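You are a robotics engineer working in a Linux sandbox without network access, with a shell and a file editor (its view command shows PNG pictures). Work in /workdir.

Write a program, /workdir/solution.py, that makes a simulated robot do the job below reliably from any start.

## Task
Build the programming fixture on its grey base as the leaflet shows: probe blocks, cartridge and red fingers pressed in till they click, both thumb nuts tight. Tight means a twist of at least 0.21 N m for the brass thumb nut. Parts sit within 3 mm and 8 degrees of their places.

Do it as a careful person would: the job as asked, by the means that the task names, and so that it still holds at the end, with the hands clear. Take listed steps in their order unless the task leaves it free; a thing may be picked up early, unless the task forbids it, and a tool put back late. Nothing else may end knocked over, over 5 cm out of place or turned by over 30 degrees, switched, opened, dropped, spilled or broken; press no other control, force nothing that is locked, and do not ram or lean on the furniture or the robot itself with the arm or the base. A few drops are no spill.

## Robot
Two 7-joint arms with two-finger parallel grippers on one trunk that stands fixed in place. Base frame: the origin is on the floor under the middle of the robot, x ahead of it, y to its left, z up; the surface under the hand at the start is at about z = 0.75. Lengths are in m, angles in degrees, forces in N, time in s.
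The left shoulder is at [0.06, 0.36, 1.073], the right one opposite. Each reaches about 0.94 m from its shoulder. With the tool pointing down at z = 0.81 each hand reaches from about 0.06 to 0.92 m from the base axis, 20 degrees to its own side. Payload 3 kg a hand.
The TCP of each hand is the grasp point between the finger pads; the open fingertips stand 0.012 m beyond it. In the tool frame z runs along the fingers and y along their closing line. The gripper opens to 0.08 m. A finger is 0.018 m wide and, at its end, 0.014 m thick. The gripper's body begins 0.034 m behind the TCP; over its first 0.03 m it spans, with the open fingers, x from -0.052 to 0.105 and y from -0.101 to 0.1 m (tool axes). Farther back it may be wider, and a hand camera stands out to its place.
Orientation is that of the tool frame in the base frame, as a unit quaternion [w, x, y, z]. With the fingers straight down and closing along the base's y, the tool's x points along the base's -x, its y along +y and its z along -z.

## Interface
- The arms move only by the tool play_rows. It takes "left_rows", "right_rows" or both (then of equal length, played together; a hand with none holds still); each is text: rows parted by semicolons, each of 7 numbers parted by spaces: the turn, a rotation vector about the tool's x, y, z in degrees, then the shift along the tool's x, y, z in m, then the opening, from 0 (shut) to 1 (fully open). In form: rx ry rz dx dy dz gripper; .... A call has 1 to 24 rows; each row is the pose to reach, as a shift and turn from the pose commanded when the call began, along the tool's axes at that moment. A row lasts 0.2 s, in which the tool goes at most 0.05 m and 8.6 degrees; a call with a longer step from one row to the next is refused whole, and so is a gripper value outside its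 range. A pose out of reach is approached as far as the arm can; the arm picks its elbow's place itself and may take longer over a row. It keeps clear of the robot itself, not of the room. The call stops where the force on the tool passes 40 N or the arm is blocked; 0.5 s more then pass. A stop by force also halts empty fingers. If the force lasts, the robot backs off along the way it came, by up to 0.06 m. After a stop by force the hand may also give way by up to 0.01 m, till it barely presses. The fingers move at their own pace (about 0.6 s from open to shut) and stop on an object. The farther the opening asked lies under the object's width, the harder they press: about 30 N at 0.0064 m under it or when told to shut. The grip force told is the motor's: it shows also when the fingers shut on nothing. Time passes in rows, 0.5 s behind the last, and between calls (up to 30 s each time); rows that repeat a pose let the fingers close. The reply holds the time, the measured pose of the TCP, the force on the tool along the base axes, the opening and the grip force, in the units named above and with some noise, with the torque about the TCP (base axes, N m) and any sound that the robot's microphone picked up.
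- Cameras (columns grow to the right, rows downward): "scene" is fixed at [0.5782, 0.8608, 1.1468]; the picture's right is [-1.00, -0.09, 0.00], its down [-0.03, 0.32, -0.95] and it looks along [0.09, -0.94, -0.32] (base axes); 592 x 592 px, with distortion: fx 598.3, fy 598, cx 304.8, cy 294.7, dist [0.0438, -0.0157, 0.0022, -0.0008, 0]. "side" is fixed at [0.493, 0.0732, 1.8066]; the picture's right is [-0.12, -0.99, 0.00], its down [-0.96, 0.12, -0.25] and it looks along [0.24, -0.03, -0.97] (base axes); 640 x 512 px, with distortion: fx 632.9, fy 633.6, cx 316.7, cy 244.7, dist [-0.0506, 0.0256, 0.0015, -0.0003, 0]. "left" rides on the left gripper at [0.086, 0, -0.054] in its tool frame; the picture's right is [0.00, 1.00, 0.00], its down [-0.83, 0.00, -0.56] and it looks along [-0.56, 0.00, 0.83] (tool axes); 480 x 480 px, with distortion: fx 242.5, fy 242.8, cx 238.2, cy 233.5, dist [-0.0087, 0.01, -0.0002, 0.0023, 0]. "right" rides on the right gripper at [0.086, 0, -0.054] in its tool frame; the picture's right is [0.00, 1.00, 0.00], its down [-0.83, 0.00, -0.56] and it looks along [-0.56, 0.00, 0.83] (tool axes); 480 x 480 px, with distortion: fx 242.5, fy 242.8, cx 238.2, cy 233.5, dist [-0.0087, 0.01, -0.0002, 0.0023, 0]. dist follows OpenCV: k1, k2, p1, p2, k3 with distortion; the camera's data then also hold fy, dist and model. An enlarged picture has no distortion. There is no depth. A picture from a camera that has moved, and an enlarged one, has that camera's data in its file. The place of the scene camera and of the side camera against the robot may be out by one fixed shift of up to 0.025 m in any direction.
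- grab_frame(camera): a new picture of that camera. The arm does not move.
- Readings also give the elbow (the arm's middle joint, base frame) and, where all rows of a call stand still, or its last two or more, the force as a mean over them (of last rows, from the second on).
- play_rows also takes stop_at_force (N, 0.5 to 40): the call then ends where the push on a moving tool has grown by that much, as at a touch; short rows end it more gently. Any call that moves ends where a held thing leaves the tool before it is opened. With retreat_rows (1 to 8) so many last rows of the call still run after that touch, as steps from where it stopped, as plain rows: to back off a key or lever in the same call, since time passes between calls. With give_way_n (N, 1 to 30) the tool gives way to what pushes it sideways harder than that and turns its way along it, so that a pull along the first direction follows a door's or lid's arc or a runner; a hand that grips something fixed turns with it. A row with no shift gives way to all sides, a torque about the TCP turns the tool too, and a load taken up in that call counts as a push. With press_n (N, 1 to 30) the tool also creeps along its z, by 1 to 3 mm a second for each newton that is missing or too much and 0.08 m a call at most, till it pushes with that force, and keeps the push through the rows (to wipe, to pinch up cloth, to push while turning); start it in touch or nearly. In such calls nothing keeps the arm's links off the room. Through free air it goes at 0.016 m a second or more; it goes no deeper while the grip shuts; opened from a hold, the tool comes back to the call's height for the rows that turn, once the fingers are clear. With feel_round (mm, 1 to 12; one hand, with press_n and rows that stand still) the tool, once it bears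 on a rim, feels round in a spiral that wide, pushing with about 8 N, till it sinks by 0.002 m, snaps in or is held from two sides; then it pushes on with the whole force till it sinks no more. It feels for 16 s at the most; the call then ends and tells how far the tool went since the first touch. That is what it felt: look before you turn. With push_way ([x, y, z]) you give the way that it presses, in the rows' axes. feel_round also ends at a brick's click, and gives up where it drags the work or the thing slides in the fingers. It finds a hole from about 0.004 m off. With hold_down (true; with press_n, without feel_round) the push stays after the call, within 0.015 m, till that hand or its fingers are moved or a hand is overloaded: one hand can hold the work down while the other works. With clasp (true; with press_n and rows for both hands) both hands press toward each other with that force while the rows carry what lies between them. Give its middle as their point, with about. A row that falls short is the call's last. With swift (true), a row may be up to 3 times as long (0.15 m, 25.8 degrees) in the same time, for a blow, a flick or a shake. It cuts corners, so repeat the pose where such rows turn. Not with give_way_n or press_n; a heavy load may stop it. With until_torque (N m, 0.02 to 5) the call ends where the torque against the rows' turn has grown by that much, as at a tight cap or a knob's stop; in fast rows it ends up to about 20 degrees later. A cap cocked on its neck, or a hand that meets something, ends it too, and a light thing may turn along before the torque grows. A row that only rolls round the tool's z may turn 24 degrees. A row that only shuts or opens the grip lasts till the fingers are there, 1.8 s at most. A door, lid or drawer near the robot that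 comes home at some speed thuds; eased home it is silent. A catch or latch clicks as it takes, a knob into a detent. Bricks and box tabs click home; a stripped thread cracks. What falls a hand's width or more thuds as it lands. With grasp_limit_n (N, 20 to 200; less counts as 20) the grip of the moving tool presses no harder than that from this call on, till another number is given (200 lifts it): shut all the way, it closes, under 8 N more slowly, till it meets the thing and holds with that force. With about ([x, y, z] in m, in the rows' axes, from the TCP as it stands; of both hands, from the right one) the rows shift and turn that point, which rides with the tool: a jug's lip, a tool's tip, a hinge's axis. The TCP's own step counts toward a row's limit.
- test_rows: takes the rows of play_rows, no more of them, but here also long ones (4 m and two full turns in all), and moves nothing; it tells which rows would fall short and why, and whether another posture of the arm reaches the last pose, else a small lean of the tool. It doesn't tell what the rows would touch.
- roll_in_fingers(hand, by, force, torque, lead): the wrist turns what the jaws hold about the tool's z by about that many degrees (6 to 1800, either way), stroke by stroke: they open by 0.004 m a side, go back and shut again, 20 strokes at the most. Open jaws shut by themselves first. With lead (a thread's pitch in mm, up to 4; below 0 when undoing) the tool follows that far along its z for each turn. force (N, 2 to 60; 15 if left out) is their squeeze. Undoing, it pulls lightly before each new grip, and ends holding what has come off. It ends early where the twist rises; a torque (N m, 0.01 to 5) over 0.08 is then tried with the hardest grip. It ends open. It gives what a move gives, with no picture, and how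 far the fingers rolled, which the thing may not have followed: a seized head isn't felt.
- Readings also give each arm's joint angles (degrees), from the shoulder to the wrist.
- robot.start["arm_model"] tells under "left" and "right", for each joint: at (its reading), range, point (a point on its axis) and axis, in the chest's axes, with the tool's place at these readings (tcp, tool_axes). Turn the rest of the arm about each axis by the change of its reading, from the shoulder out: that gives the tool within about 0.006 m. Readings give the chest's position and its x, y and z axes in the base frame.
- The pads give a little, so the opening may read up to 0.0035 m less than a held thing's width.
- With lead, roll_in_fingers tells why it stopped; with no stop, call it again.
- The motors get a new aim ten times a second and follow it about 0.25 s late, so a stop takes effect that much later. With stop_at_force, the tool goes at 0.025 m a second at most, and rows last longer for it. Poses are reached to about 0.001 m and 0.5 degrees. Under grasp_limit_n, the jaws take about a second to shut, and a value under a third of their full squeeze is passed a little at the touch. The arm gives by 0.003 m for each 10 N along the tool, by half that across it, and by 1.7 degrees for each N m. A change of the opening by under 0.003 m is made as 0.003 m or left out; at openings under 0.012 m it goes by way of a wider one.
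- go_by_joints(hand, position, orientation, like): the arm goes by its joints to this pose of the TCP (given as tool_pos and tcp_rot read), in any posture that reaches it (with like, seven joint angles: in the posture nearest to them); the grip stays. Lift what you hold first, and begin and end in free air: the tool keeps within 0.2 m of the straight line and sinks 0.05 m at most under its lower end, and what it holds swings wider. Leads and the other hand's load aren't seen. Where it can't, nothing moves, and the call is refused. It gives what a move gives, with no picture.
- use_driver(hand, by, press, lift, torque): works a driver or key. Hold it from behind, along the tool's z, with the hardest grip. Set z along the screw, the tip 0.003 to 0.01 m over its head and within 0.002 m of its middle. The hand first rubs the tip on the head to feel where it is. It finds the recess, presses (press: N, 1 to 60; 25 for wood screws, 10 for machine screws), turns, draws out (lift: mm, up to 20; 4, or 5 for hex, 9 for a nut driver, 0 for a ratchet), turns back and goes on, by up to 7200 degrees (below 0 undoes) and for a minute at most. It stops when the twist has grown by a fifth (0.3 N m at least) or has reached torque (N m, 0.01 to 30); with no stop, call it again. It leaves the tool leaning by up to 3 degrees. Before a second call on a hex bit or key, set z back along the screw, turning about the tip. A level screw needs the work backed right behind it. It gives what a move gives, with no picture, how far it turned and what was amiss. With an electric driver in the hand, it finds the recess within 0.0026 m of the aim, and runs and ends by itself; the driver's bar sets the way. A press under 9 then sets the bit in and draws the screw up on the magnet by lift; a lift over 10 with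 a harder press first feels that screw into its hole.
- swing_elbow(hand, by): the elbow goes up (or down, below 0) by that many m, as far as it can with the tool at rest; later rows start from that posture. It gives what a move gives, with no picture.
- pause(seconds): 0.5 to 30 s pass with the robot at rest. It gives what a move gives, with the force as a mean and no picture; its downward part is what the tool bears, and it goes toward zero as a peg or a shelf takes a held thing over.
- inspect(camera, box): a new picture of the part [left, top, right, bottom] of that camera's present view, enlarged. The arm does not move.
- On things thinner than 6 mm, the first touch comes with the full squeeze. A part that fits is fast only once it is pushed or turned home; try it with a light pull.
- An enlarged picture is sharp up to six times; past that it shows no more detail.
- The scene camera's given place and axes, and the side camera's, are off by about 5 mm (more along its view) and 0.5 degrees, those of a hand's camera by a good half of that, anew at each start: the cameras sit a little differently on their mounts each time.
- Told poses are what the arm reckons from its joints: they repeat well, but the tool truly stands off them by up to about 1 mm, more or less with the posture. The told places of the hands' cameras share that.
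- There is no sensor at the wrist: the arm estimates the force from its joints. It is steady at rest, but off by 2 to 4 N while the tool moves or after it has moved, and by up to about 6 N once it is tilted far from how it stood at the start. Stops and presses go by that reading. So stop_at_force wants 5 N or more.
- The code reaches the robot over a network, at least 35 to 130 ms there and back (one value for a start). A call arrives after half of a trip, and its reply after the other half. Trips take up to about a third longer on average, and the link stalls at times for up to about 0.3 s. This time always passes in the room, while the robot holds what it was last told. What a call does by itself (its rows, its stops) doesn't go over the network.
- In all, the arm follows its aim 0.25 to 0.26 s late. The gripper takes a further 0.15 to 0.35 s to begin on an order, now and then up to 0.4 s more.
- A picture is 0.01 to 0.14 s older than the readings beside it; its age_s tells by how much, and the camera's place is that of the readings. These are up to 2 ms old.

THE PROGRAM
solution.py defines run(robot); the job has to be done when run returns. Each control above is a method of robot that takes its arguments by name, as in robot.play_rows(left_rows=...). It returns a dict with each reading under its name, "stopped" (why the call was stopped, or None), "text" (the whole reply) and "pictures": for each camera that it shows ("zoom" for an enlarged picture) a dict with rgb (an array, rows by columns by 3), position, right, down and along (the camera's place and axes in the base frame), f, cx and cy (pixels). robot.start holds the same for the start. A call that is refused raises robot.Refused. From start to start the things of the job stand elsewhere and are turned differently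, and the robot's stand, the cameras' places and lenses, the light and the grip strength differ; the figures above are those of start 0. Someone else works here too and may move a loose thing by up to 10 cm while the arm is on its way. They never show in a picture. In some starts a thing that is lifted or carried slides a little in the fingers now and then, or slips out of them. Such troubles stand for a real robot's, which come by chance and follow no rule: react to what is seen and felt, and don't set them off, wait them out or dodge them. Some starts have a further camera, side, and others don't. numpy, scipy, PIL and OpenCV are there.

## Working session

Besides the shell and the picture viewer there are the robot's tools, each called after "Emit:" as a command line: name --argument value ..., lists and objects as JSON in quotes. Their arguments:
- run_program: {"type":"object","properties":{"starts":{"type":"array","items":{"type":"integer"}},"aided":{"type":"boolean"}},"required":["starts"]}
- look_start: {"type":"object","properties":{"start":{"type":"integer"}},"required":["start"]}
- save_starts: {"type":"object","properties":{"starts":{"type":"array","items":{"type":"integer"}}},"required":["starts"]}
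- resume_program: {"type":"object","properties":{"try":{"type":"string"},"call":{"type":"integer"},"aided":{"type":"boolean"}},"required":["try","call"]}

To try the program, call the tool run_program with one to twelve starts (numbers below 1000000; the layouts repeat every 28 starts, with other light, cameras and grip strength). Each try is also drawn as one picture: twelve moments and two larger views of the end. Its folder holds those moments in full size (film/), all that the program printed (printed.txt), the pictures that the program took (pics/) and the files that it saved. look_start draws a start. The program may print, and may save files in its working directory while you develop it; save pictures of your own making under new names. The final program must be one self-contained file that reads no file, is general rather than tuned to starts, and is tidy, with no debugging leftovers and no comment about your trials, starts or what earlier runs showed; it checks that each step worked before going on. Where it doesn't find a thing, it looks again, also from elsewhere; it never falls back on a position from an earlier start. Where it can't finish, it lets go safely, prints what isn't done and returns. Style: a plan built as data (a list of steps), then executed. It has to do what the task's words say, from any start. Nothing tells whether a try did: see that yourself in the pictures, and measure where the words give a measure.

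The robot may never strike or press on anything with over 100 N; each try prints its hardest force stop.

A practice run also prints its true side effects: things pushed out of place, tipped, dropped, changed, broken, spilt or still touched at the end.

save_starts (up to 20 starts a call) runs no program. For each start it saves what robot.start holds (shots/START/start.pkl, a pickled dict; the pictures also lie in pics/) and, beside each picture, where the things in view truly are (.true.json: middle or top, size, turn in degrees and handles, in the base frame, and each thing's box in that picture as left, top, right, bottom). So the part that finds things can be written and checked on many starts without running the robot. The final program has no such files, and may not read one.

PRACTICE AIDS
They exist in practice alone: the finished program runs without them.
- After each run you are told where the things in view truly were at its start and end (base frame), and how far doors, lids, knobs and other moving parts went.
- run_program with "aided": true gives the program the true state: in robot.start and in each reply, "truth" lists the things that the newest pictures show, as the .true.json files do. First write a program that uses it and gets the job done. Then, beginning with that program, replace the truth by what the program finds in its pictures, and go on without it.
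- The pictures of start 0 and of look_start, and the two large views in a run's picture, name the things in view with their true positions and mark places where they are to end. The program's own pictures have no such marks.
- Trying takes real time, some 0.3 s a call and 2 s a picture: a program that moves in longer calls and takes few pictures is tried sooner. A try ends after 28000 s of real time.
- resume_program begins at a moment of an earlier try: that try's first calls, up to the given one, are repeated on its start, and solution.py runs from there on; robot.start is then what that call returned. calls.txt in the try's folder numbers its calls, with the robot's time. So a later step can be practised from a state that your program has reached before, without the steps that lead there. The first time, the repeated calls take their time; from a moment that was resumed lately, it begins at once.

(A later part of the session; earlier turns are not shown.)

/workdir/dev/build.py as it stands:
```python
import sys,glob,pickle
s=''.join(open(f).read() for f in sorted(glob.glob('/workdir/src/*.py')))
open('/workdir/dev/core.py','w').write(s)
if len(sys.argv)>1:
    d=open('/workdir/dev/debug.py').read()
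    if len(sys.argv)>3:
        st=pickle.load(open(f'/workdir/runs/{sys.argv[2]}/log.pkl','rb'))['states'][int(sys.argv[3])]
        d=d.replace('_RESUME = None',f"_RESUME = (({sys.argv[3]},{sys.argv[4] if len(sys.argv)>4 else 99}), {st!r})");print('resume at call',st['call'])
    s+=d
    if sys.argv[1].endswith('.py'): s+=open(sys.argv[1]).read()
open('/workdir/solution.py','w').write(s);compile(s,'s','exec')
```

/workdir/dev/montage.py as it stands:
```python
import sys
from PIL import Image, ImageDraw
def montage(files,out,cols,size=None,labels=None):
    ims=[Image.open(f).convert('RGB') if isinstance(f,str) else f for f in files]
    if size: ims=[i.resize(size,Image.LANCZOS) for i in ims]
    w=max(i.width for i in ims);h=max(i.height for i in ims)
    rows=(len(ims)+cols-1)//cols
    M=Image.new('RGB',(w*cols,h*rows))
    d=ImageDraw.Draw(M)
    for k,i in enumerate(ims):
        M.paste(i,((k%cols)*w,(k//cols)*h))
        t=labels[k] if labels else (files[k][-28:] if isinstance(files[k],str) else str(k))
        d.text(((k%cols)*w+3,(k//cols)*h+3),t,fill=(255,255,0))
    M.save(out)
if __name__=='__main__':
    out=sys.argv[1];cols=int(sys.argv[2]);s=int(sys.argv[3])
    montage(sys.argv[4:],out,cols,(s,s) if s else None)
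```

```bash
cd /workdir && cat src/b_parts.py src/d_arm.py; python3 dev/build.py dev/x_hold.py 019_start12 9 9
```

```text
# ---------------------------------------------------------------- the parts and the plan

@dataclass(eq=False)
class Kind:
    """A kind of thing. Its frame lies under its middle, with x along its length. Sizes in mm."""
    name: str
    shape: Shape
    colour: tuple = None     # ranges of hue, saturation and brightness against the table's
    count: int = 1
    period: float = 0        # the turn after which it looks the same; 0 for round things
    widths: tuple = ()       # between the fingers: across it and, if that is possible, along it
    offsets: tuple = (0,)    # where along it the fingers may take it
    fingertips: float = 0    # how high on it the fingertips stay
    shank: float = 0         # how much of it hangs in a hole


def sleeve_shape(height):
    return Shape([lathe((9, 0), (9, height))], [ring(9, height), ring(4.5, height)])


POSTS = (-82, 82)
STATIONS = (-32, 32)
PIN_HOLES = ((-23, 20), (41, 20), (-41, -20), (23, -20))
RAIL_HEIGHT = 16 * MM
RACK_HOLES = (-100, -60, -20, 20, 60, 100)
STRIPS = ((-32, 0, 3.154), (32, 0, 3.154), (0, 48, 3.839))
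CONTACTS = MM * np.array([(x + (k - 3.5) * pitch, y, 30.4) for x, y, pitch in STRIPS for k in range(8)])
BLUE = ((200, 235), (0.4, 1), (0.35, 2))

BASE = Kind("grey base", Shape(
    [box((-105, 105), (-70, 70), (0, 30), 2)]
    + [lathe((4, 30), (4, 97), (3, 98.3), x=x) for x in POSTS],
    [ring(3, 98.3, x) for x in POSTS],
    [box((x - 22, x + 22), (-15, 15), (30, 35)) for x in STATIONS] + [box((-26, 26), (36, 60), (30, 35))]),
    ((-60, 300), (0, 0.3), (0.05, 0.7)), period=180)
TRAY = Kind("blue tray", Shape([box((-110, 110), (-142, 142), (0, 4))]), BLUE, period=180)
RACK = Kind("blue rack", Shape(
    [box((-122, 122), (-22, 22), (3, 30)), box((-122, 122), (-35, 35), (0, 3))], [oblong(244, 44, 30)]),
    BLUE, period=180)
BLOCK = Kind("probe block", Shape([box((-18, 18), (-11, 11), (0, 16), 1.4)], [], [box((-6, 6), (-1, 1), (16, 24))]),
             ((15, 33), (0.4, 1), (0.25, 1.4)), 2, 180, (22, 36), fingertips=7)
CARTRIDGE = Kind("cartridge", Shape(
    [box((-22, 22), (-8, 8), (0, 30), 1.4)], [oblong(35.4, 15.1, y, y=15)[:, [0, 2, 1]] for y in (-8.1, 8.1)]),
    ((100, 155), (0.25, 1), (0.2, 2)), 1, 180, (16, 44), fingertips=17)
WHITE_SLEEVE = Kind("white sleeve", sleeve_shape(14), None, 2, 0, (18,), fingertips=3.5)
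BLACK_SLEEVE = Kind("black sleeve", sleeve_shape(24), ((-60, 300), (0, 1), (0, 0.33)), 2, 0, (18,), fingertips=11)
PLATE = Kind("nest plate", Shape(
    [box((-96, 96), (-28, 28), (0.55, 5.85), 0.1)],
    [ring(4.75, 5.85, x) for x in POSTS] + [oblong(38.2, 24.2, 5.85, x) for x in STATIONS]
    + [ring(2.76, 5.85, x, y) for x, y in PIN_HOLES]),
    ((25, 75), (0.1, 0.35), (0.85, 2)), 1, 180, (56,), (-42, -38, 0, 38, 42), fingertips=-5)
BAR = Kind("pressure bar", Shape(
    [box((-96, 96), (-15, 15), (0, 8))],
    [oblong(192, 30, 8)] + [ring(4.7, 8, x) for x in POSTS] + [ring(4.27, 8, x) for x in STATIONS]),
    ((18, 38), (0.5, 1), (0.5, 2)), 1, 180, (30,), (-30, -15, 0, 15, 30), fingertips=-4)
PIN = Kind("locating pin", Shape(
    [lathe((4.5, 8), (4.5, 16.3), (3, 20)), lathe((1.7, 0), (2.5, 1), (2.5, 8))], [ring(3, 20)]),
    None, 4, 0, (9,), fingertips=9.3, shank=8)
NUT = Kind("thumb nut", Shape(
    [lathe((13.5, 5), (13.5, 15)), lathe((7, 0), (7, 5))], [ring(13.5, 15), ring(4.3, 15)]),
    ((35, 58), (0.3, 1), (0.25, 2)), 2, 0, (28,), fingertips=3.5)
FINGER = Kind("red finger", Shape(
    [lathe((7.1, 25), (8, 25.9), (8, 36.1), (7.1, 37)), lathe((1.5, 0), (4, 6), (4, 25))]),
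    ((-20, 12), (0.45, 1), (0.25, 2)), 2, 0, (16,), fingertips=26.5, shank=25)
KINDS = (BASE, RACK, TRAY, PLATE, BAR, BLOCK, CARTRIDGE, NUT, FINGER, BLACK_SLEEVE, WHITE_SLEEVE, PIN)


@dataclass(eq=False)
class Step:
    """One part to fit. Sizes in mm."""
    kind: Kind
    onto: Kind
    place: tuple     # in the frame of what it goes onto
    rims: tuple      # the heights over its place at which it passes an edge that may catch it
    finish: str      # press, slide (down a post), seat, drop or screw

    @property
    def end(self):
        """The height to which the part is lowered. A sleeve is let go before the post meets the palm."""
        return {"press": 0.7, "seat": 0, "drop": 6.3, "screw": 7, "slide": self.rims[0] - self.kind.fingertips - 37}[self.finish]


PLAN = (
    [Step(BLOCK, BASE, (x, 0, 30), (6,), "press") for x in STATIONS]
    + [Step(CARTRIDGE, BASE, (0, 48, 30), (6,), "press")]
    + [Step(WHITE_SLEEVE, BASE, (x, 0, 30), (68.3, 51), "slide") for x in POSTS]
    + [Step(PLATE, BASE, (0, 0, 44), (54.3, 37, 2), "seat")]
    + [Step(PIN, PLATE, (x, y, -2), (8,), "drop") for x, y in PIN_HOLES]
    + [Step(BLACK_SLEEVE, BASE, (x, 0, 50), (48.3, 31), "slide") for x in POSTS]
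    + [Step(BAR, BASE, (0, 0, 74), (24.3, 7), "seat")]
    + [Step(NUT, BASE, (x, 0, 82), (16.3,), "screw") for x in POSTS]
    + [Step(FINGER, BAR, (x, 0, -17), (25,), "press") for x in STATIONS]
)


@dataclass(eq=False)
class Thing:
    kind: Kind
    frame: np.ndarray
    step: Step = None    # the step that fitted it

    @property
    def middle(self):
        return apply(self.frame, self.kind.shape.middle)

    def covers(self, point):
        """Whether a point lies over or under the thing's main body."""
        return (abs(apply(inverse(self.frame), point)) < self.kind.shape.solids[0].corners.max(axis=0))[:2].all()


# ---------------------------------------------------------------- an arm

FULL_OPENING = 0.08
TOLD_MOUNT = pose((0.0862, 0, -0.054), turn(y=-34.23) @ turn(z=90))
HAND = [
    Solid([(a * x, b * y, z) for x, y, z in ((19, 93, -34), (22, 101, -42), (30, 102, -100))
           for a in (-1, 1) for b in (-1, 1)]),
    box((-52, -26), (-18, 18), (-85, -43)),
    Solid([(x, y, z) for x, z in ((75, -60), (96, -45), (112, -68), (91, -83)) for y in (-15, 15)]),
    Solid([(x, y, z) for x, z in ((28, -86), (80, -64), (86, -76), (33, -98)) for y in (-8, 8)]),
    box((-48, 48), (-48, 48), (-210, -100)),
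]
HAND_CORNERS = np.vstack([solid.corners for solid in HAND])


@functools.cache
def fingers_at(opening):
    solids = []
    for side in (-1, 1):
        inner = side * opening / MM / 2
        solids.append(box((-9, 9), (inner, inner + side * 14), (-6, 12)))
        solids.append(Solid([(a * x, inner + side * y, z) for a in (-1, 1) for x, y, z in (
            (9, 8, -6), (9, 15, -6), (11, 27, -24), (11, 27, -34), (11, 12, -34))]))
    return solids


def camera_axes(picture):
    return Rotation.from_matrix(np.c_[picture["right"], picture["down"], picture["along"]]).as_matrix()


def displacement(hinges, angles):
    """How a chain's end moves when it turns about its hinges, each a point and an axis."""
    return functools.reduce(np.matmul, [turned_about(point, turn(*axis * angle))
                                        for (point, axis), angle in zip(hinges, angles)], np.eye(4))


class Arm:
    def __init__(self, robot, side):
        self.robot, self.side = robot, side
        self.outward = 1 if side == "left" else -1
        start = robot.start
        chest = pose(start["chest position"], np.transpose(start["chest axes"]))
        self.shoulder = apply(chest, (0.06, 0.36 * self.outward, 0))
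        model = start["arm_model"][side]
        self.hinges = list(zip(apply(chest, model["point"]), np.array(model["axis"]) @ chest[:3, :3].T))
        self.first_joints = np.array(model["at"])
        self.joint_errors = np.zeros(7)
        self.anchor = np.eye(4)         # makes this arm agree with the other on where the base is
        self.mount = TOLD_MOUNT
        self.load = self.held = None    # the thing in the fingers, and its pose in the tool frame
        self.clicked = False
        self.read(start)
        self.grip = min(self.opening / FULL_OPENING, 1.0)

    def corrected(self, told, joints, errors):
        """Where the tool truly is if the joints' readings have these errors."""
        angles = joints - self.first_joints
        return displacement(self.hinges, angles + errors) @ inverse(displacement(self.hinges, angles)) @ told

    def locate(self, position, axes):
        self.told = pose(position, axes)
        self.tool = self.anchor @ self.corrected(self.told, self.joints, self.joint_errors)

    def read(self, reply):
        self.joints = np.array(reply[f"{self.side}_joint angles"])
        w, *vector = reply[f"{self.side}_tcp_rot"]
        self.locate(reply[f"{self.side}_tool_pos"], Rotation.from_quat([*vector, w]).as_matrix())
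        self.opening = reply[f"{self.side}_opening"]
        self.force = np.array(reply[f"{self.side}_force"])
        for sound in re.findall(r"\b(snap|click|pop)\b", reply["text"]):
            self.clicked = sound != "pop"
        return reply

    def wait(self):
        self.read(self.robot.pause(seconds=0.5))

    def bearing(self, position):
        return np.degrees(np.arctan2(*(position - self.shoulder)[1::-1]))

    def split(self, tool):
        """A tool pose's swing from upright, and its yaw within the wrist's range."""
        axis = np.cross(-UP, tool[:3, 2])
        swing = axis * np.degrees(np.arctan2(norm(axis), -tool[2, 2])) / max(norm(axis), 1e-9)
        centre = self.bearing(tool[:3, 3]) - 40 * self.outward
        return swing, centre + wrap(yaw_of(turn(*swing).T @ tool[:3, :3]) - centre)

    def slack(self, tool):
        """How much farther the arm could stretch at a pose; below 0 where it cannot take it."""
        along = tool[:3, 2]
        span = tool[:3, 3] - 0.207 * along - self.shoulder
        across = span - (span @ along) * along
        twist = np.degrees(np.arctan2(-across @ tool[:3, 1], -across @ tool[:3, 0]))
        if abs(wrap(twist + 40 * self.outward)) > 145:
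            return -1.0
        return 0.7194 - np.hypot(norm(across) - 0.088, span @ along)

    def play(self, rows, **options):
        text = ";".join(" ".join(f"{value:.5f}" for value in (*rotvec(row[:3, :3]), *row[:3, 3], self.grip))
                        for row in rows)
        return self.read(self.robot.play_rows(**{f"{self.side}_rows": text}, **options))

    def glide(self, goal, stride=0.035, **options):
        """Goes straight to a pose. Returns why it stopped early, if it did."""
        origin = self.tool
        (swing0, yaw0), (swing1, yaw1) = self.split(origin), self.split(goal)
        start, end = np.r_[origin[:3, 3], swing0, yaw0], np.r_[goal[:3, 3], swing1, yaw1]
        count = int(max(norm(end[:3] - start[:3]) / stride, (abs(yaw1 - yaw0) + norm(swing1 - swing0)) / 8)) + 1
        path = [pose(way[:3], turn(*way[3:6]) @ tool_axes(way[6])) for way in np.linspace(start, end, count + 1)]
        for first in range(1, count + 1, 20):
            back = inverse(path[first - 1])
            stopped = self.play([back @ frame for frame in path[first:first + 20]], **options)["stopped"]
            if stopped:
                return stopped
        return None

    def move(self, goal, stride=0.035, **options):
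        stopped = self.glide(goal, stride, **options)
        if stopped:
            raise Trouble(f"the {self.side} arm stopped: {stopped}")

    def settle(self, goal, points=((0, 0, 0),), tolerance=0.3 * MM):
        """Nudges the tool, against the joints' friction, till points that ride with it are in place."""
        for attempt in range(10):
            errors = apply(goal, points) - apply(self.tool, points)
            twist = rotvec(goal[:3, :3] @ self.tool[:3, :3].T)
            if norm(errors * [1, 1, 0.5]).max() < tolerance * (1 + attempt / 8) and norm(twist) < 0.6:
                return
            gain = 0.9 if norm(errors).max() > 1.5 * MM else 0.55
            if len(points) == 1 and norm(twist) < 0.45:
                twist = np.zeros(3)
            swing = turned_about(apply(self.tool, points).mean(axis=0), turn(*gain * twist))
            if self.glide(pose(gain * errors.mean(axis=0)) @ swing @ self.tool, stop_at_force=12):
                return

    def set_opening(self, opening, **options):
        self.grip = min(opening / FULL_OPENING, 1.0)
        return self.play([np.eye(4)] * 3, **options)

    def view(self, picture):
        self.locate(self.told[:3, 3], camera_axes(picture) @ TOLD_MOUNT[:3, :3].T)
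        return View(picture, self.tool @ self.mount, [(self.tool, fingers_at(self.opening) + HAND[:1], 0.4 * MM)])

    def look(self):
        return self.view(self.robot.grab_frame(camera=self.side)["pictures"][self.side])

    def look_at(self, points, margin):
        """An enlarged view of the points, with a margin round them."""
        lens = View(self.robot.start["pictures"][self.side], self.tool @ self.mount)
        pixels = lens.project(np.reshape(points, (-1, 3))).clip(0, lens.size)
        low, high = pixels.min(axis=0), pixels.max(axis=0)
        half = (high - low).max() / 2 + margin * lens.scale(np.reshape(points, (-1, 3)).mean(axis=0))
        half = int(np.clip(half, 40, lens.size.min() / 2 - 4))
        u, v = ((low + high) / 2).clip(half, lens.size - half).astype(int).tolist()
        reply = self.robot.inspect(camera=self.side, box=[u - half, v - half, u + half, v + half])
        return self.view(reply["pictures"]["zoom"])


resume at call 578
```

View /workdir/start0/pics/000_side.png

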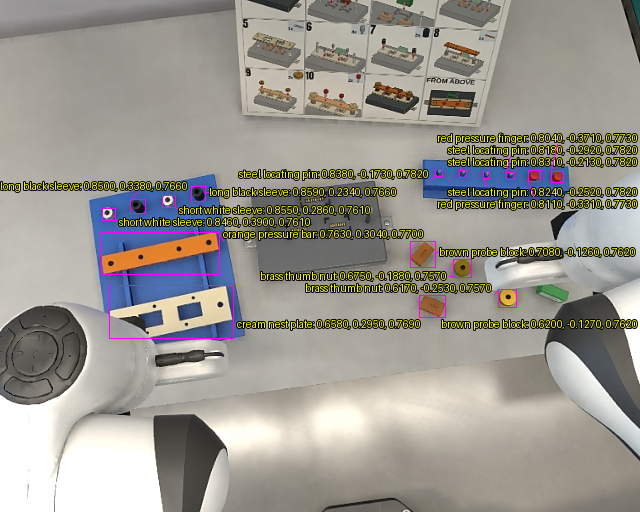

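Emit:
resume_program --try "019_start12" --call 578 --aided true

```text
start 12: the program ran to its end; ended at 718 s after 84 calls; force stops 0; side effects: flash nest is still touched; flash pin is still touched; flash pin is still touched; picture: runs/032_start12/film.png
truly, at the start (base frame, m): cream nest plate middle [0.642, 0.371, 0.769], turned -94.0 degrees; orange pressure bar middle [0.747, 0.364, 0.77], turned -94.0 degrees; short white sleeve middle [0.842, 0.437, 0.761], turned -94.0 degrees; long black sleeve middle [0.839, 0.385, 0.766], turned -94.0 degrees; short white sleeve middle [0.836, 0.333, 0.761], turned -94.0 degrees; long black sleeve middle [0.832, 0.281, 0.766], turned -94.0 degrees; steel locating pin middle [0.825, -0.179, 0.782], turned -86.0 degrees; steel locating pin middle [0.828, -0.219, 0.782], turned -86.0 degrees; steel locating pin middle [0.83, -0.259, 0.782], turned -86.0 degrees; steel locating pin middle [0.833, -0.298, 0.782], turned -86.0 degrees; brown probe block middle [0.725, -0.147, 0.762], turned -75.0 degrees; red pressure finger middle [0.836, -0.338, 0.773], turned -86.0 degrees; brass thumb nut middle [0.677, -0.141, 0.757], turned -84.0 degrees; brown probe block middle [0.747, -0.287, 0.762], turned -94.0 degrees; red pressure finger middle [0.839, -0.378, 0.773], turned -86.0 degrees; brass thumb nut middle [0.588, -0.137, 0.757], turned -114.0 degrees
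truly, at the end (base frame, m): cream nest plate middle [0.77, 0.041, 0.797], turned -90.0 degrees; orange pressure bar middle [0.748, 0.364, 0.77], turned -94.0 degrees; short white sleeve middle [0.769, -0.042, 0.787], turned -104.0 degrees; long black sleeve middle [0.84, 0.385, 0.766], turned -94.0 degrees; short white sleeve middle [0.77, 0.122, 0.787], turned -112.0 degrees; long black sleeve middle [0.833, 0.281, 0.766], turned -94.0 degrees; steel locating pin middle [0.678, 0.078, 0.755], turned -118.0 degrees; steel locating pin middle [0.789, 0.064, 0.803], turned -135.0 degrees; steel locating pin middle [0.765, 0.035, 0.804], turned -148.0 degrees; steel locating pin middle [0.749, 0.018, 0.804], turned -129.0 degrees; brown probe block middle [0.77, 0.072, 0.793], turned -90.0 degrees; red pressure finger middle [0.836, -0.338, 0.773], turned -86.0 degrees; brass thumb nut middle [0.677, -0.141, 0.757], turned -84.0 degrees; brown probe block middle [0.77, 0.008, 0.793], turned -91.0 degrees; red pressure finger middle [0.839, -0.378, 0.773], turned -86.0 degrees; brass thumb nut middle [0.588, -0.137, 0.757], turned -114.0 degrees
[629] ('(-107,-76,-147,-128)', False)
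[632] held [-1.29  1.46 -0.37] [ 2.2  2.9 19.2] ('(-106,-75,-146,-128T1)', False)
[662] dO(-105,-75,-146,-128T1)cu(-106,-75,-146,-128T1)dO(-106,-75,-146,-129T1)c(-106,-75,-146,-129T2)udO(-106,-75,-146,-130T2)c(-106,-76,-146,-130T3)u(-106,-75,-146,-130T3)d(165,-135,-73,-129T3) True [ 1.   3.  18.8]
real 112
```

```bash
cd /workdir; cat src/c_view.py src/e_scene.py
```

```text
# ---------------------------------------------------------------- pictures

class View:
    """A hand camera's picture, with the camera's pose and the bodies that may hide things in it."""

    def __init__(self, picture, camera, blockers=()):
        self.rgb = np.asarray(picture["rgb"], np.float32)
        self.camera, self.blockers = camera, list(blockers)
        self.focal = np.array([picture["f"], picture.get("fy", picture["f"])])
        self.centre = np.array([picture["cx"], picture["cy"]])
        self.distortion = np.array(picture.get("dist", np.zeros(5)), float)
        self.size = np.array(self.rgb.shape[1::-1])
        self.tones = cv2.GaussianBlur(np.sqrt(self.rgb + 12) * 16, (0, 0), 1.0)

    def project(self, points):
        local = apply(inverse(self.camera), points)
        x, y = np.moveaxis(local[..., :2] / local[..., 2:].clip(min=0.005), -1, 0).clip(-3, 3)
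        k1, k2, p1, p2, k3 = self.distortion
        r2 = x * x + y * y
        gain = 1 + r2 * (k1 + r2 * (k2 + r2 * k3))
        return self.centre + self.focal * np.stack([x * gain + 2 * p1 * x * y + p2 * (r2 + 2 * x * x),
                                                    y * gain + 2 * p2 * x * y + p1 * (r2 + 2 * y * y)], -1)

    def rays(self, pixels):
        flat = cv2.undistortPoints(((np.reshape(pixels, (-1, 1, 2)) - self.centre) / self.focal),
                                   np.eye(3), self.distortion)[:, 0]
        return np.c_[flat, np.ones(len(flat))] @ self.camera[:3, :3].T

    def on_plane(self, pixels, point, normal=UP):
        rays, eye = self.rays(pixels), self.camera[:3, 3]
        return eye + rays * ((point - eye) @ normal / (rays @ normal))[:, None]

    def scale(self, point):
        """Pixels for each metre at a point."""
        return self.focal[0] / max(apply(inverse(self.camera), point)[2], 0.02)

    def shows(self, points):
        pixels = self.project(points)
        shown = ((pixels > 4) & (pixels < self.size - 5)).all(axis=1)
        for frame, solids, grow in self.blockers:
            back = inverse(frame)
            eye, local = apply(back, self.camera[:3, 3]), apply(back, points)
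            nearer = local + (eye - local) * (5 * MM / norm(eye - local))[:, None]
            for solid in solids:
                shown &= ~solid.hides(eye, local, grow) & ~solid.hides(eye, nearer, 0.8 * MM)
        return shown

    def edges(self, shape, frame):
        """Points (in the shape's frame) on its visible edges, and their normals in the picture."""
        eye = apply(inverse(frame), self.camera[:3, 3])
        loops = [(outline, None) for outline, facing in zip(shape.outlines, shape.facings)
                 if (eye - outline[0]) @ facing > 0.1 * norm(eye - outline[0])]
        for solid in shape.solids:
            pixels = self.project(apply(frame, solid.corners)).astype(np.float32)
            loops.append((solid.corners[cv2.convexHull(pixels, returnPoints=False)[:, 0]], solid))
        found = []
        for loop, owner in loops:
            pixels = self.project(apply(frame, loop))
            steps = np.roll(pixels, -1, axis=0) - pixels
            counts = np.diff(np.round(np.cumsum(np.r_[0, norm(steps)]) / 4)).astype(int)
            points, index = subdivide(loop, np.roll(loop, -1, axis=0), counts)
            normals = steps[index, ::-1] * [1, -1] / norm(steps[index])[:, None]
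            seen = np.ones(len(points), bool)
            for solid in shape.solids:
                if solid is not owner:
                    seen &= ~solid.hides(eye, points, -0.05 * MM)
            found.append(np.c_[points, normals][seen])
        found = np.vstack(found)
        found = found[self.shows(apply(frame, found[:, :3]))]
        return found[:, :3], found[:, 3:]

    def nearest_edges(self, pixels, normals, reach):
        """How far along each normal the picture has an edge; NaN where it has none."""
        offsets = np.arange(-reach - 2, reach + 3)
        line = pixels[:, None] + offsets[None, :, None] * normals[:, None]
        sideways = (normals[:, ::-1] * [1, -1])[:, None]
        profile = sum(sample(self.tones, line + shift * sideways) for shift in (-1.5, 0, 1.5)) / 3
        slope = norm(profile[:, 2:] - profile[:, :-2]) / 2
        before, here, after = slope[:, :-2], slope[:, 1:-1], slope[:, 2:]
        peaks = (here >= before) & (here > after) & (here > 1.6)
        merit = peaks * np.sqrt(here.clip(max=25)) * np.exp(-(offsets[2:-2] / reach) ** 2)
        best = np.arange(len(pixels)), merit.argmax(axis=1)
        bend = (2 * here - before - after)[best].clip(min=1e-6)
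        return np.where(peaks.any(axis=1), best[1] - reach + (after - before)[best] / (2 * bend), np.nan)

    def grain(self, blur):
        """The direction of the edges at half size, as the cosine and sine of twice their angle."""
        small = cv2.pyrDown(self.tones)
        gx, gy = cv2.Sobel(small, -1, 1, 0) / 8, cv2.Sobel(small, -1, 0, 1) / 8
        xx, yy, xy = (gx * gx).sum(-1), (gy * gy).sum(-1), (gx * gy).sum(-1)
        return cv2.GaussianBlur(np.dstack([xx - yy, 2 * xy]) / (xx + yy + 25)[..., None], (0, 0), blur)


def sample(image, pixels):
    pixels = np.asarray(pixels, np.float32)
    return cv2.remap(image, pixels[..., 0], pixels[..., 1], cv2.INTER_LINEAR, borderMode=cv2.BORDER_REPLICATE)


def triangulate(views, points):
    """The place nearest to the lines of sight through the points, drawn a little toward the points."""
    rays = [point - view.camera[:3, 3] for view, point in zip(views, points)]
    pulls = [1.002 * np.eye(3) - np.outer(ray, ray) / (ray @ ray) for ray in rays]
    return np.linalg.solve(sum(pulls), sum(pull @ point for pull, point in zip(pulls, points)))


def match(view, shape, guesses, radius, normal=UP):
    """The guess that matches the picture best once it is slid, within a radius, over a plane."""
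    reach = int(np.clip(radius * view.scale(apply(guesses[0], shape.middle)) / 2, 2, 110))
    grain = np.pad(view.grain(0.8), ((reach, reach), (reach, reach), (0, 0)))
    best, best_score = guesses[0], -1.0
    for guess in guesses:
        points, normals = view.edges(shape, guess)
        if len(points) < 12:
            continue
        every = len(points) // 150 + 1
        cells = np.round(view.project(apply(guess, points[::every])) / 2).astype(int)
        scores = np.zeros((2 * reach + 1, 2 * reach + 1), np.float32)
        for (u, v), (a, b) in zip(cells, normals[::every].astype(np.float32)):
            window = grain[v:v + 2 * reach + 1, u:u + 2 * reach + 1]
            scores += window[..., 0] * (a * a - b * b) + window[..., 1] * (2 * a * b)
        if scores.max() / len(cells) > best_score:
            best_score = scores.max() / len(cells)
            shift = 2 * (np.array(np.unravel_index(scores.argmax(), scores.shape))[::-1] - reach)
            anchor = apply(guess, points.mean(axis=0))
            best = pose(view.on_plane(view.project(anchor) + shift, anchor, normal)[0] - anchor) @ guess
    return best


def fit(views, shape, guess, freedom, prior=None, pivot=None, reaches=(9, 6, 4, 3, 3)):
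    """Fits a shape's edges to pictures. Returns its pose and the share of its edges that agree.

    The freedom tells how far (three turns in degrees, three shifts in mm) the pose may be from
    the prior one, about and along the axes of the pivot.
    """
    prior = guess if prior is None else prior
    pivot = pose(apply(prior, shape.middle)) if pivot is None else pivot
    rest = inverse(pivot) @ prior

    def posed(change):
        return pivot @ pose(change[3:] * MM, turn(*change[:3])) @ rest

    start = inverse(pivot) @ guess @ inverse(rest)
    change, share = np.r_[rotvec(start[:3, :3]), start[:3, 3] / MM], 0.0
    stiffness = np.diag(1 / np.square(freedom))
    tolerance = np.clip(0.2 * MM * views[-1].scale(pivot[:3, 3]), 1.5, 2.2)
    for reach in reaches:
        frames = [posed(change + 0.01 * axis) for axis in np.eye(7, 6, -1)]
        slopes, gaps = [np.zeros((0, 6))], [np.zeros(0)]
        for view in views:
            points, normals = view.edges(shape, frames[0])
            if len(points):
                pixels = view.project(np.array([apply(frame, points) for frame in frames]))
                slopes.append(((pixels[1:] - pixels[0]) * normals).sum(axis=2).T / 0.01)
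                gaps.append(view.nearest_edges(pixels[0], normals, reach))
        slopes, gaps = np.vstack(slopes), np.concatenate(gaps)
        seen = np.isfinite(gaps)
        if seen.sum() < 12:
            return posed(change), 0.0
        slopes, gaps, step = slopes[seen], gaps[seen], np.zeros(6)
        for _ in range(6):
            weighted = slopes.T / (1 + ((gaps - slopes @ step) / (reach / 4)) ** 2) ** 2 / 4
            step = np.linalg.solve(weighted @ slopes + stiffness, weighted @ gaps - stiffness @ change)
        change, share = change + step, (abs(gaps - slopes @ step) < tolerance).sum() / len(seen)
    return posed(change), share


# ---------------------------------------------------------------- what stands where

WORK_AREA = np.array([(0.46, -0.62), (0.98, 0.62)])
LEAFLET_X = 0.88    # what seems to lie on the table beyond this is printed on the leaflet
ON_PLANE = (0.01, 0.01, 10, 10, 10, 0.01)
NEAR_PLANE = (0.05, 0.05, 10, 5, 5, 1)


def in_work_area(points):
    return ((points[..., :2] > WORK_AREA[0]) & (points[..., :2] < WORK_AREA[1])).all(axis=-1)


def colour_mask(rgb, white, colour):
    hsv = cv2.cvtColor((rgb / white).astype(np.float32), cv2.COLOR_RGB2HSV)
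    hsv[..., 0] = wrap(hsv[..., 0] - 120) + 120
    low, high = np.transpose(colour)
    return ((hsv >= low) & (hsv <= high)).all(axis=-1)


def silhouette(view, thing):
    mask = np.zeros(view.rgb.shape[:2], np.uint8)
    for solid in thing.kind.shape.solids:
        pixels = view.project(apply(thing.frame, solid.corners)).round().astype(np.int32)
        cv2.fillConvexPoly(mask, cv2.convexHull(pixels), 1)
    return mask > 0


def contact_pixels(view, height):
    """The 24 gold contacts in the order of CONTACTS, or None unless all of them show."""
    gold = ndimage.gaussian_filter(view.rgb[..., 0] - view.rgb[..., 2], 0.6)
    gold -= np.median(gold)
    labels, count = ndimage.label(gold > np.maximum(35, 0.55 * ndimage.maximum_filter(gold, 9)))
    areas = np.bincount(labels.ravel())
    kept = [label for label in range(1, count + 1) if 8 < areas[label] < 500]
    if len(kept) < 24:
        return None
    pixels = np.array(ndimage.center_of_mass(gold.clip(min=0), ndimage.maximum_filter(labels, 3), kept))[:, ::-1]
    points = view.on_plane(pixels, height * UP)
    linked = np.linalg.matrix_power(norm(points[:, None] - points) < 5.5 * MM, 16)
    strips = [np.flatnonzero(row) for row in np.unique(linked, axis=0) if row.sum() == 8]
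    if len(strips) != 3:
        return None
    strips.sort(key=lambda strip: norm(np.ptp(points[strip], axis=0)))
    along = points @ np.cross(points[strips[2]].mean(axis=0) - points[np.ravel(strips)].mean(axis=0), UP)
    order = [group[np.argsort(along[group])] for group in (np.ravel(strips[:2]), strips[2])]
    return pixels[np.concatenate(order)]


@dataclass
class Sighting:
    """A view of the base's contacts, with the arm's readings."""
    view: View
    pixels: np.ndarray
    told: np.ndarray
    joints: np.ndarray

    def misses(self, tool, mount, base):
        local = apply(inverse(tool @ mount) @ base, CONTACTS)
        return (self.view.centre + self.view.focal * local[:, :2] / local[:, 2:] - self.pixels).ravel()

    def weights(self, base):
        """Weighs the misses, allowing for the pixels' noise and for the slight play of the whole hand."""
        plays = [pose(play[:3], turn(*play[3:])) for play in np.eye(7, 6, -1) * np.repeat([0.12 * MM, 0.02], 3)]
        misses = np.array([self.misses(self.told @ play, TOLD_MOUNT, base) for play in plays])
        slopes = misses[1:] - misses[0]
        return np.linalg.inv(np.linalg.cholesky(slopes.T @ slopes + 0.01 * np.eye(self.pixels.size)))


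def solve_arm(arm, sightings, table):
    """The camera's true mount, the joints' errors and the base's pose; None if the sightings disagree."""
    seen = sightings[0].view.on_plane(sightings[0].pixels, (table + CONTACTS[0, 2]) * UP)
    guess = pose((*seen[:16, :2].mean(axis=0), table), turn(z=np.degrees(np.arctan2(*(seen[15] - seen[0])[1::-1]))))
    weighed = [(sighting, sighting.weights(guess)) for sighting in sightings]
    spread = np.repeat([4 * MM, 0.3, 0.25, 50 * MM, 10], [3, 3, 7, 3, 1])

    def unpack(values):
        shift, swing, errors, place, (yaw,) = np.split(values * spread, [3, 6, 13, 16])
        return TOLD_MOUNT @ pose(shift, turn(*swing)), errors, guess @ pose(place, turn(z=yaw))

    def misses(values):
        mount, errors, base = unpack(values)
        return np.array([weights @ sighting.misses(arm.corrected(sighting.told, sighting.joints, errors), mount, base)
                         for sighting, weights in weighed])

    while len(weighed) >= 8:
        values = least_squares(lambda values: np.r_[values, misses(values).ravel()], np.zeros(17), max_nfev=6).x
        scatter = misses(values).std(axis=1)
        if scatter.max() < min(2.2 * np.median(scatter), 6):
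            return unpack(values)
        del weighed[scatter.argmax()]
    return None


class Scene:
    """The things found so far."""

    def __init__(self):
        self.table = 0.75
        self.things = []

    def all(self, kind):
        return [thing for thing in self.things if thing.kind is kind]

    def missing(self, kinds=KINDS):
        return [kind for kind in kinds if len(self.all(kind)) < kind.count]

    def forget(self, thing):
        self.things = [other for other in self.things if other is not thing]

    def cloud(self, without=None):
        return np.vstack([np.zeros((0, 3))] + [apply(thing.frame, thing.kind.shape.cloud)
                                               for thing in self.things if thing is not without])

    def look_at(self, arm, thing, margin, points=None):
        """An enlarged view of a thing that knows what else is in the way."""
        view = arm.look_at(apply(thing.frame, thing.kind.shape.corners) if points is None else points, margin)
        if arm.load:
            arm.load.frame = arm.tool @ arm.held
        view.blockers += [(other.frame, other.kind.shape.bulk, (0.5 if other is arm.load else -0.7) * MM)
                          for other in self.things if other is not thing
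                          and norm(other.middle - thing.middle) < 0.06 + other.kind.shape.size.max() / 2
                          + thing.kind.shape.size.max() / 2]
        return view

    def floor_under(self, kind, point):
        """The height at which a thing of this kind would stand at a point."""
        if kind.widths:
            for thing in self.all(RACK) + self.all(BASE) + self.all(TRAY):
                top = thing.kind.shape.solids[0].corners.max(axis=0)
                if thing.covers(point):
                    on_rails = thing.kind is TRAY and kind in (PLATE, BAR)
                    return self.table + (RAIL_HEIGHT if on_rails else top[2])
        return self.table

    def white(self, view):
        """The table's colour in a wide view."""
        pixels = np.mgrid[0:view.size[0]:8, 0:int(0.6 * view.size[1]):8].reshape(2, -1).T
        pixels = pixels[in_work_area(view.on_plane(pixels.astype(float), self.table * UP))]
        colours = view.rgb[pixels[:, 1], pixels[:, 0]]
        return np.median(colours[colours.min(axis=1) >= np.median(colours.min(axis=1))], axis=0)

    def spots(self, view, white, kind):
        """Places in a wide view where a thing of this kind may be, the likeliest first."""
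        if kind.colour:
            mask = colour_mask(view.rgb, white, kind.colour)
            if not kind.widths:
                mask = ndimage.binary_fill_holes(ndimage.binary_opening(mask, iterations=kind is BASE and 3 or 1))
        else:
            blue = colour_mask(view.rgb, white, BLUE)
            mask = ndimage.binary_closing(blue, iterations=10) & ~blue
        for thing in self.things:
            if thing.kind.widths or not kind.widths:
                mask &= ~ndimage.binary_dilation(silhouette(view, thing), iterations=2)
        groups = ndimage.binary_closing(mask, iterations=25) | mask if kind is TRAY else mask
        labels, count = ndimage.label(groups)
        found = []
        for label in np.flatnonzero(np.bincount(labels.ravel())[1:] >= 8) + 1:
            pixels = np.argwhere(labels == label)[:, ::-1].astype(float)
            lift = kind.shape.solids[0].corners[:, 2].mean() - kind.shank * MM
            point = view.on_plane(pixels.mean(axis=0), (self.table + 0.03 + lift) * UP)[0]
            floor = self.floor_under(kind, point)
            point = view.on_plane(pixels, (floor + lift) * UP)
            point = np.r_[cv2.minAreaRect(point[:, :2].astype(np.float32))[0], point[0, 2]]
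            corners = point + kind.shape.solids[0].corners - kind.shape.solids[0].corners.mean(axis=0)
            ratio = len(pixels) / cv2.contourArea(cv2.convexHull(view.project(corners).astype(np.float32)))
            printed = kind.widths and floor == self.table and point[0] > LEAFLET_X
            if 0.25 < ratio < 2.2 and in_work_area(point) and not printed and view.shows(point[None])[0]:
                found.append((abs(np.log(ratio)), point - (lift + kind.shank * MM) * UP))
        places = [point for _, point in sorted(found, key=lambda entry: entry[0])][:kind.count + 3]
        if kind is PIN:
            holes = [apply(rack.frame, MM * np.array((x, 0, 30 - kind.shank)))
                     for rack in self.all(RACK) for x in RACK_HOLES]
            places = [hole for hole in holes if view.shows(hole[None])[0]]
        return places

    def taken(self, kind, point):
        return kind.widths and any(thing.kind.widths and thing.kind.shape.size.max() < 0.1
                                   and norm((thing.middle - point)[:2]) < 0.012 for thing in self.things)

    def survey(self, arm, kinds=KINDS):
        """Looks for the things that are still missing, from where the arm is."""
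        wide = arm.look()
        white = self.white(wide)
        for kind in self.missing(kinds):
            for point in self.spots(wide, white, kind):
                if not self.missing([kind]) or self.taken(kind, point):
                    continue
                thing = Thing(kind, pose(point, turn(z=-90)))
                size = kind.shape.size.max()
                view = self.look_at(arm, thing, 0.01 + size / 8)
                yaws = np.arange(0, max(kind.period, 1), 2 if size > 0.1 else 6) - 90 - kind.period / 2
                guess = match(view, kind.shape, [pose(point, turn(z=yaw)) for yaw in yaws], 0.008 + size / 10)
                thing.frame, share = fit([view], kind.shape, guess, ON_PLANE, reaches=(9, 6, 4, 3))
                if share > 0.55:
                    self.things.append(thing)

    def measure(self, arm, thing, radius, earlier=()):
        """Measures a thing anew from close by. Returns the views used, or None if it isn't there."""
        view = self.look_at(arm, thing, radius + 2 * MM)
        shape = thing.kind.shape
        frame, share = fit([view], shape, match(view, shape, [thing.frame], radius), ON_PLANE)
        views = [view]
        if earlier:
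            middle = apply(frame, shape.middle)
            crossing = triangulate([earlier[-1], view], [thing.middle, middle])
            both, agreement = fit([*earlier, view], shape, pose(crossing - middle) @ frame, NEAR_PLANE)
            if agreement > max(share - 0.15, 0.6):
                frame, share, views = both, agreement, [*earlier, view]
        if share < 0.45:
            return None
        thing.frame = frame
        return views
```

```bash
cd /workdir && cat src/f_grips.py dev/debug.py; cat dev/show.py dev/rl.py
```

```text
# ---------------------------------------------------------------- choosing grips

SPARE = 7 * MM    # how much wider than a part the fingers open


@dataclass
class Transfer:
    """One arm's way to take a thing and set it down elsewhere."""
    cost: float
    arm: Arm
    grasp: np.ndarray    # the tool's pose in the thing's frame
    width: float
    goal: np.ndarray     # the thing's pose at the end


def clearance(tool, opening, cloud, table):
    """The least distance from the hand to the points, the table and the leaflet behind the work."""
    fingertips = apply(tool, fingers_at(opening)[0].corners)[:, 2].min()
    local = apply(inverse(tool), cloud)
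    beside = local[(cloud[:, 2] > fingertips - 0.8 * MM) & (norm(local) < 0.07)]
    corners = apply(tool, HAND_CORNERS)
    above = local[cloud[:, 2] > corners[:, 2].min() - 0.012]
    behind = max(tool[0, 3] + 0.04, 0.85) - (corners[:, 0] - 0.6 * (corners[:, 2] - table)).max()
    gaps = [solid.distance(beside) + 2 * MM for solid in fingers_at(opening)]
    gaps += [solid.distance(above) for solid in HAND]
    return np.concatenate([*gaps, [behind, corners[:, 2].min() - table]]).min()


def reachable(arm, tool, cloud, table):
    return arm.slack(tool) > 2 * MM and clearance(tool, arm.opening + SPARE, cloud, table) > 1.5 * MM


def pose_cost(arm, tool, width, cloud, table):
    """How awkward a tool pose is; infinite where it is out of reach or hits something."""
    slack = arm.slack(tool)
    if slack < 6 * MM:
        return np.inf
    gap = clearance(tool, width + SPARE, cloud, table)
    if gap < 3 * MM:
        return np.inf
    twist = arm.split(tool)[1] - arm.bearing(tool[:3, 3])
    sight = apply(tool, np.linspace(TOLD_MOUNT[:3, 3], (0.03, 0, -0.01), 12))
    blocked = norm(cloud[cloud[:, 2] > sight[-1, 2] - 0.012, None] - sight).min(initial=1) < 0.012
    return (max(25 - slack / MM, 0) / 9) ** 2 + (max(10 - gap / MM, 0) / 3) ** 2 + (twist / 90) ** 2 + 2 * blocked


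def grasp_pose(kind, yaw, lean, offset):
    """The tool's pose in an upright part's frame, with the pads' lower halves on its axis."""
    axes = tool_axes(yaw, lean)
    position = offset * MM * np.array([1.0, 0, 0]) - 7 * MM * axes[:, 2]
    position[2] = MM * (kind.fingertips - 12 * axes[2, 2] + 8 * abs(axes[2, 0]))
    return pose(position, axes)


def best_transfer(arm, kind, start, goal, cloud, table, upright=False, height=0.0):
    """The least awkward transfer between two poses, let go at a height over the second."""
    clouds = [cloud[norm(cloud[:, :2] - frame[:2, 3]) < 0.14 + max(kind.offsets) * MM] for frame in (start, goal)]
    best = Transfer(np.inf, arm, None, 0.0, goal)
    if kind.period:
        sides = [([yaw + 90 * index], width * MM) for index, width in enumerate(kind.widths) for yaw in (0, 180)]
    else:
        sides = [(range(0, 360, 10), kind.widths[0] * MM)]
    for lean in [0] if upright else sorted(range(-32, 33, 4), key=abs):
        for (yaws, width), offset in itertools.product(sides, kind.offsets):
            cost = (lean / 16) ** 2 + (offset / 40) ** 2
            if cost > best.cost:
                continue
            grasps = [grasp_pose(kind, yaw, lean, offset) for yaw in yaws]
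            taking = [pose_cost(arm, start @ grasp, width, clouds[0], table) for grasp in grasps]
            if cost + min(taking) > best.cost:
                continue
            setting = [pose_cost(arm, raised(goal @ grasp, height), width, clouds[1], table) for grasp in grasps]
            cost += min(taking) + min(setting)
            if cost < best.cost:
                grasp = grasps[np.argmin(taking)]
                best = Transfer(cost, arm, grasp, width, goal @ grasps[np.argmin(setting)] @ inverse(grasp))
    return best




# ======== debug hooks (development only)
import pickle as _pk, time as _time, traceback as _tb, sys as _sys, io as _io
np.set_printoptions(precision=2, suppress=True, linewidth=170)
_LOG = []; _FITS = []; _S = dict(n=0, truth=None, clock=0, job=None); _STATES = {}
_print = print
def print(*a, **k):
    b = _io.StringIO(); _print(*a, file=b); _LOG.append(f"[{_S['n']}] " + b.getvalue().rstrip())
    if not b.getvalue().startswith(' '): _print(f"[{_S['n']}]", *a)
def _log(*a): print(' ', *a)
def _pp(T): return f"{T[:3,3]*1e3} r{rotvec(T[:3,:3])}"
class _Robot:
    def __init__(s, r): s.r = r; s.start = r.start; s.Refused = r.Refused
    def __getattr__(s, name):
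        def call(**kw):
            _S['n'] += 1
            rep = getattr(s.r, name)(**kw)
            if rep.get('truth'): _S['truth'] = rep['truth']
            if 'clock' in rep:
                _S['clock'] = rep['clock']
                side = kw.get('hand') or ('left' if 'left_rows' in kw else 'right' if 'right_rows' in kw else _S['job'].busy.side if _S['job'] and _S['job'].busy and ('heard' in rep['text']) else None)
                if side:
                    extra = [l for l in rep['text'].split('\n') if not l.startswith(('left_', 'right_', 'chest', 'clock')) and 'joints allow' not in l]
                    opts = {k: (np.round(v, 2).tolist() if isinstance(v, list) else v) for k, v in kw.items() if not k.endswith('_rows')}
                    _log('  call', name[:4], side[0], len(kw.get(side + '_rows', '').split(';')), opts or '', 't', rep['clock'], np.array(rep[side + '_tool_pos']) * 1e3, 'F', rep[side + '_force'], *(['Tz', rep[side + '_ft_torque'][2]] if 'until_torque' in kw else []), 'o', rep[side + '_opening'], rep[side + '_grasp_force'], 'j4', rep[side + '_joint angles'][3], 'j7', rep[side + '_joint angles'][6], 'STOP' if rep['stopped'] else '', [l[:110] for l in extra if 'as much as was asked' not in l] or '')
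            return rep
        return call
_fit = fit
def fit(views, shape, guess, freedom, prior=None, pivot=None, **kw):
    T, q = _fit(views, shape, guess, freedom, prior, pivot, **kw)
    name = next((k.name for k in KINDS if k.shape is shape), '?'); who = _sys._getframe(1).f_code.co_name
    ref = guess if prior is None else prior; ax = np.eye(3) if pivot is None else pivot[:3, :3]
    m = apply(T, shape.middle); tr = ''; lift = 0.004 * T[:3, 2] * (name == 'probe block')
    th = _S['truth']; th = th.get('things') if isinstance(th, dict) else th
    c = [t for t in th or [] if name in t['name'] or name == 'red finger' and 'red' in t['name']]
    if c:
        t = min(c, key=lambda t: norm(m - t['centre'])); tr = f"true-err {(m + lift - t['centre'])*1e3} tilt {t['tilt']}"
    _log(f' fit#{len(_FITS)}', who, name, len(views), f'q={q:.2f}', m * 1e3, f'yaw {yaw_of(T):.2f} tilt {tilt_of(T):.1f}', 'd', ax.T @ (m - apply(ref, shape.middle)) * 1e3, ax.T @ rotvec(T[:3, :3] @ ref[:3, :3].T), tr)
    v = views[-1]; p, n = v.edges(shape, T)
    _FITS.append(dict(call=v.call, calls=[w.call for w in views], who=who, name=name, q=q, T=T, guess=guess, prior=prior, pivot=None if pivot is None else pivot.copy(), freedom=freedom, px=v.project(apply(T, p)).astype(np.float32), truth=c))
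    return T, q
_VIEWS = {}
_view = Arm.view
def _v(self, picture):
    v = _view(self, picture); v.call = _S['n']
    _VIEWS[v.call] = dict(camera=v.camera, tool=self.tool.copy(), opening=self.opening, joints=self.joints, side=self.side, things=[(t.kind.name, t.frame) for t in _S['job'].scene.things], truth=_S['truth'])
    return v
Arm.view = _v
_solve = solve_arm
def solve_arm(a, s, t):
    r = _solve(a, s, t); _log('calib', len(s), r and (_pp(inverse(TOLD_MOUNT) @ r[0]), r[1], _pp(r[2]))); return r
def _wrap(name, after=None):
    f = getattr(Job, name)
    def g(self, *a, **k):
        _S['job'] = self
        if name == 'carry_out':
            _log('=== step', PLAN.index(a[0]), a[0].kind.name, 'clock', _S['clock'], 'real', round(_time.time() - _T0))
            _STATES[PLAN.index(a[0])] = dict(call=_S['n'], model=self.robot.start['arm_model'], table=self.scene.table, busy=self.busy.side, things=[(KINDS.index(t.kind), t.frame.tolist(), PLAN.index(t.step) if t.step else None) for t in self.scene.things], arms={s: (x.mount.tolist(), x.anchor.tolist(), x.joint_errors.tolist()) for s, x in self.arms.items()})
        r = f(self, *a, **k)
        if after: after(self, r)
        return r
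    setattr(Job, name, g)
def _routed(self, r):
    for t in r[1]:
        e = t.goal @ t.grasp
        _log('route', r[0].middle * 1e3, t.arm.side, f'cost {t.cost:.1f} width {t.width} lean {np.degrees(np.arcsin(-e[2,0])):.0f} yaw {yaw_of(r[0].frame@t.grasp):.0f} -> {yaw_of(e):.0f} slack {t.arm.slack(e)*1e3:.0f} at', t.grasp[:3, 3] * 1e3)
_wrap('route', _routed); _wrap('carry_out'); _wrap('prepare', lambda s, r: _log('missing', [k.name for k in s.scene.missing()]))
_T0 = _time.time(); _run = run
_RESUME = None
def run(robot):
    robot = _Robot(robot)
    if _RESUME:
        k, st = _RESUME; _S['n'] = st['call']
        robot.start = dict(robot.pause(seconds=0.5)); robot.start['arm_model'] = st['model']; robot.start['pictures'] = {s: robot.grab_frame(camera=s)['pictures'][s] for s in ('left', 'right')}
        def prep(self):
            _S['job'] = self; self.scene.table = st['table']; self.busy = self.arms[st['busy']]
            self.scene.things = [Thing(KINDS[a], np.array(b), None if c is None else PLAN[c]) for a, b, c in st['things']]
            for s, (c, b, e) in st['arms'].items(): a = self.arms[s]; a.mount = np.array(c); a.anchor = np.array(b); a.joint_errors = np.array(e); a.wait()
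        Job.prepare = prep; co = Job.carry_out
        Job.carry_out = lambda self, step: co(self, step) if k[0] <= PLAN.index(step) <= k[1] else None
    try: _run(robot)
    except Exception: print('CRASH', _tb.format_exc()[-900:])
    finally:
        _print('real', round(_time.time() - _T0))
        open('log.txt', 'w').write('\n'.join(_LOG) + '\n'); _pk.dump(dict(fits=_FITS, views=_VIEWS, states=_STATES), open('log.pkl', 'wb'))
"""show.py RUN SIZE item...  (item: fit number, or cN for the picture of call N)"""
import sys; sys.path.insert(0,'/workdir/dev')
from montage import montage
from rl import *
os.path.exists('/workdir/dev/m.png') and os.remove('/workdir/dev/m.png')
R=Run(sys.argv[1]);F=R.fits;ims=[];lab=[];S=int(sys.argv[2])
for a in sys.argv[3:]:
    f=None if a[0]=='c' else F[int(a)];c=int(a[1:]) if f is None else f['call']
    c=min(R.views,key=lambda k:abs(k-c-0.1));im=R.rgb(c)
    if f:
        for u in f['px']: im[int(round(u[1])):int(round(u[1]))+(2 if S<450 else 1),int(round(u[0])):int(round(u[0]))+(2 if S<450 else 1)]=(255,0,255)
    ims.append(Image.fromarray(im));lab.append(a if f is None else f"{a} c{c} {f['who']} {f['name']} {f['q']:.2f}")
montage(ims,'/workdir/dev/m.png',min(len(ims),1600//S),(S,S),lab)
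"""Run loader: R=Run('010_start0'); R.picture(call), R.view(call)"""
import sys,pickle,glob,json,os; sys.path.insert(0,'/workdir/dev')
import numpy as np
from PIL import Image
class Run:
    def __init__(s,name):
        s.dir='/workdir/runs/'+name; s.log=pickle.load(open(s.dir+'/log.pkl','rb')); s.fits=s.log['fits']; s.views=s.log['views']
        files=sorted([f for f in glob.glob(s.dir+'/pics/*.png') if not os.path.basename(f).startswith('000_')],key=lambda f:int(os.path.basename(f).split('_')[0]))
        calls=sorted(s.views)
        if len(files)<len(calls): print('pictures missing',len(files),len(calls)); s.files=dict(zip(calls,files))
        else: s.files=dict(zip(calls,files[len(files)-len(calls):]))
    def rgb(s,c): return np.array(Image.open(s.files[c]).convert('RGB'))
    def picture(s,c):
        p=json.load(open(s.files[c][:-4]+'.json')); p['rgb']=s.rgb(c)
        if 'f' not in p: p['f']=p['fx']
        return p
    def view(s,c):
        import core
        v=s.views[c]
        return core.View(s.picture(c),v['camera'],[(v['tool'],core.fingers_at(v['opening'])+core.HAND[:1],0.4e-3)])
    def full(s,c,name,near=None):
        """view with all other things as blockers"""
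        import core
        v=s.view(c);K={k.name:k for k in core.KINDS};T=s.views[c]['things']
        own=[f for n,f in T if n==name];own=min(own,key=lambda f:np.linalg.norm(f[:3,3]-near[:3,3])) if near is not None and own else own[0] if own else near
        v.blockers+=[(f,K[n].shape.bulk,-0.7e-3) for n,f in T if f is not own and np.linalg.norm(f[:3,3]-own[:3,3])<0.16]
        return v
```

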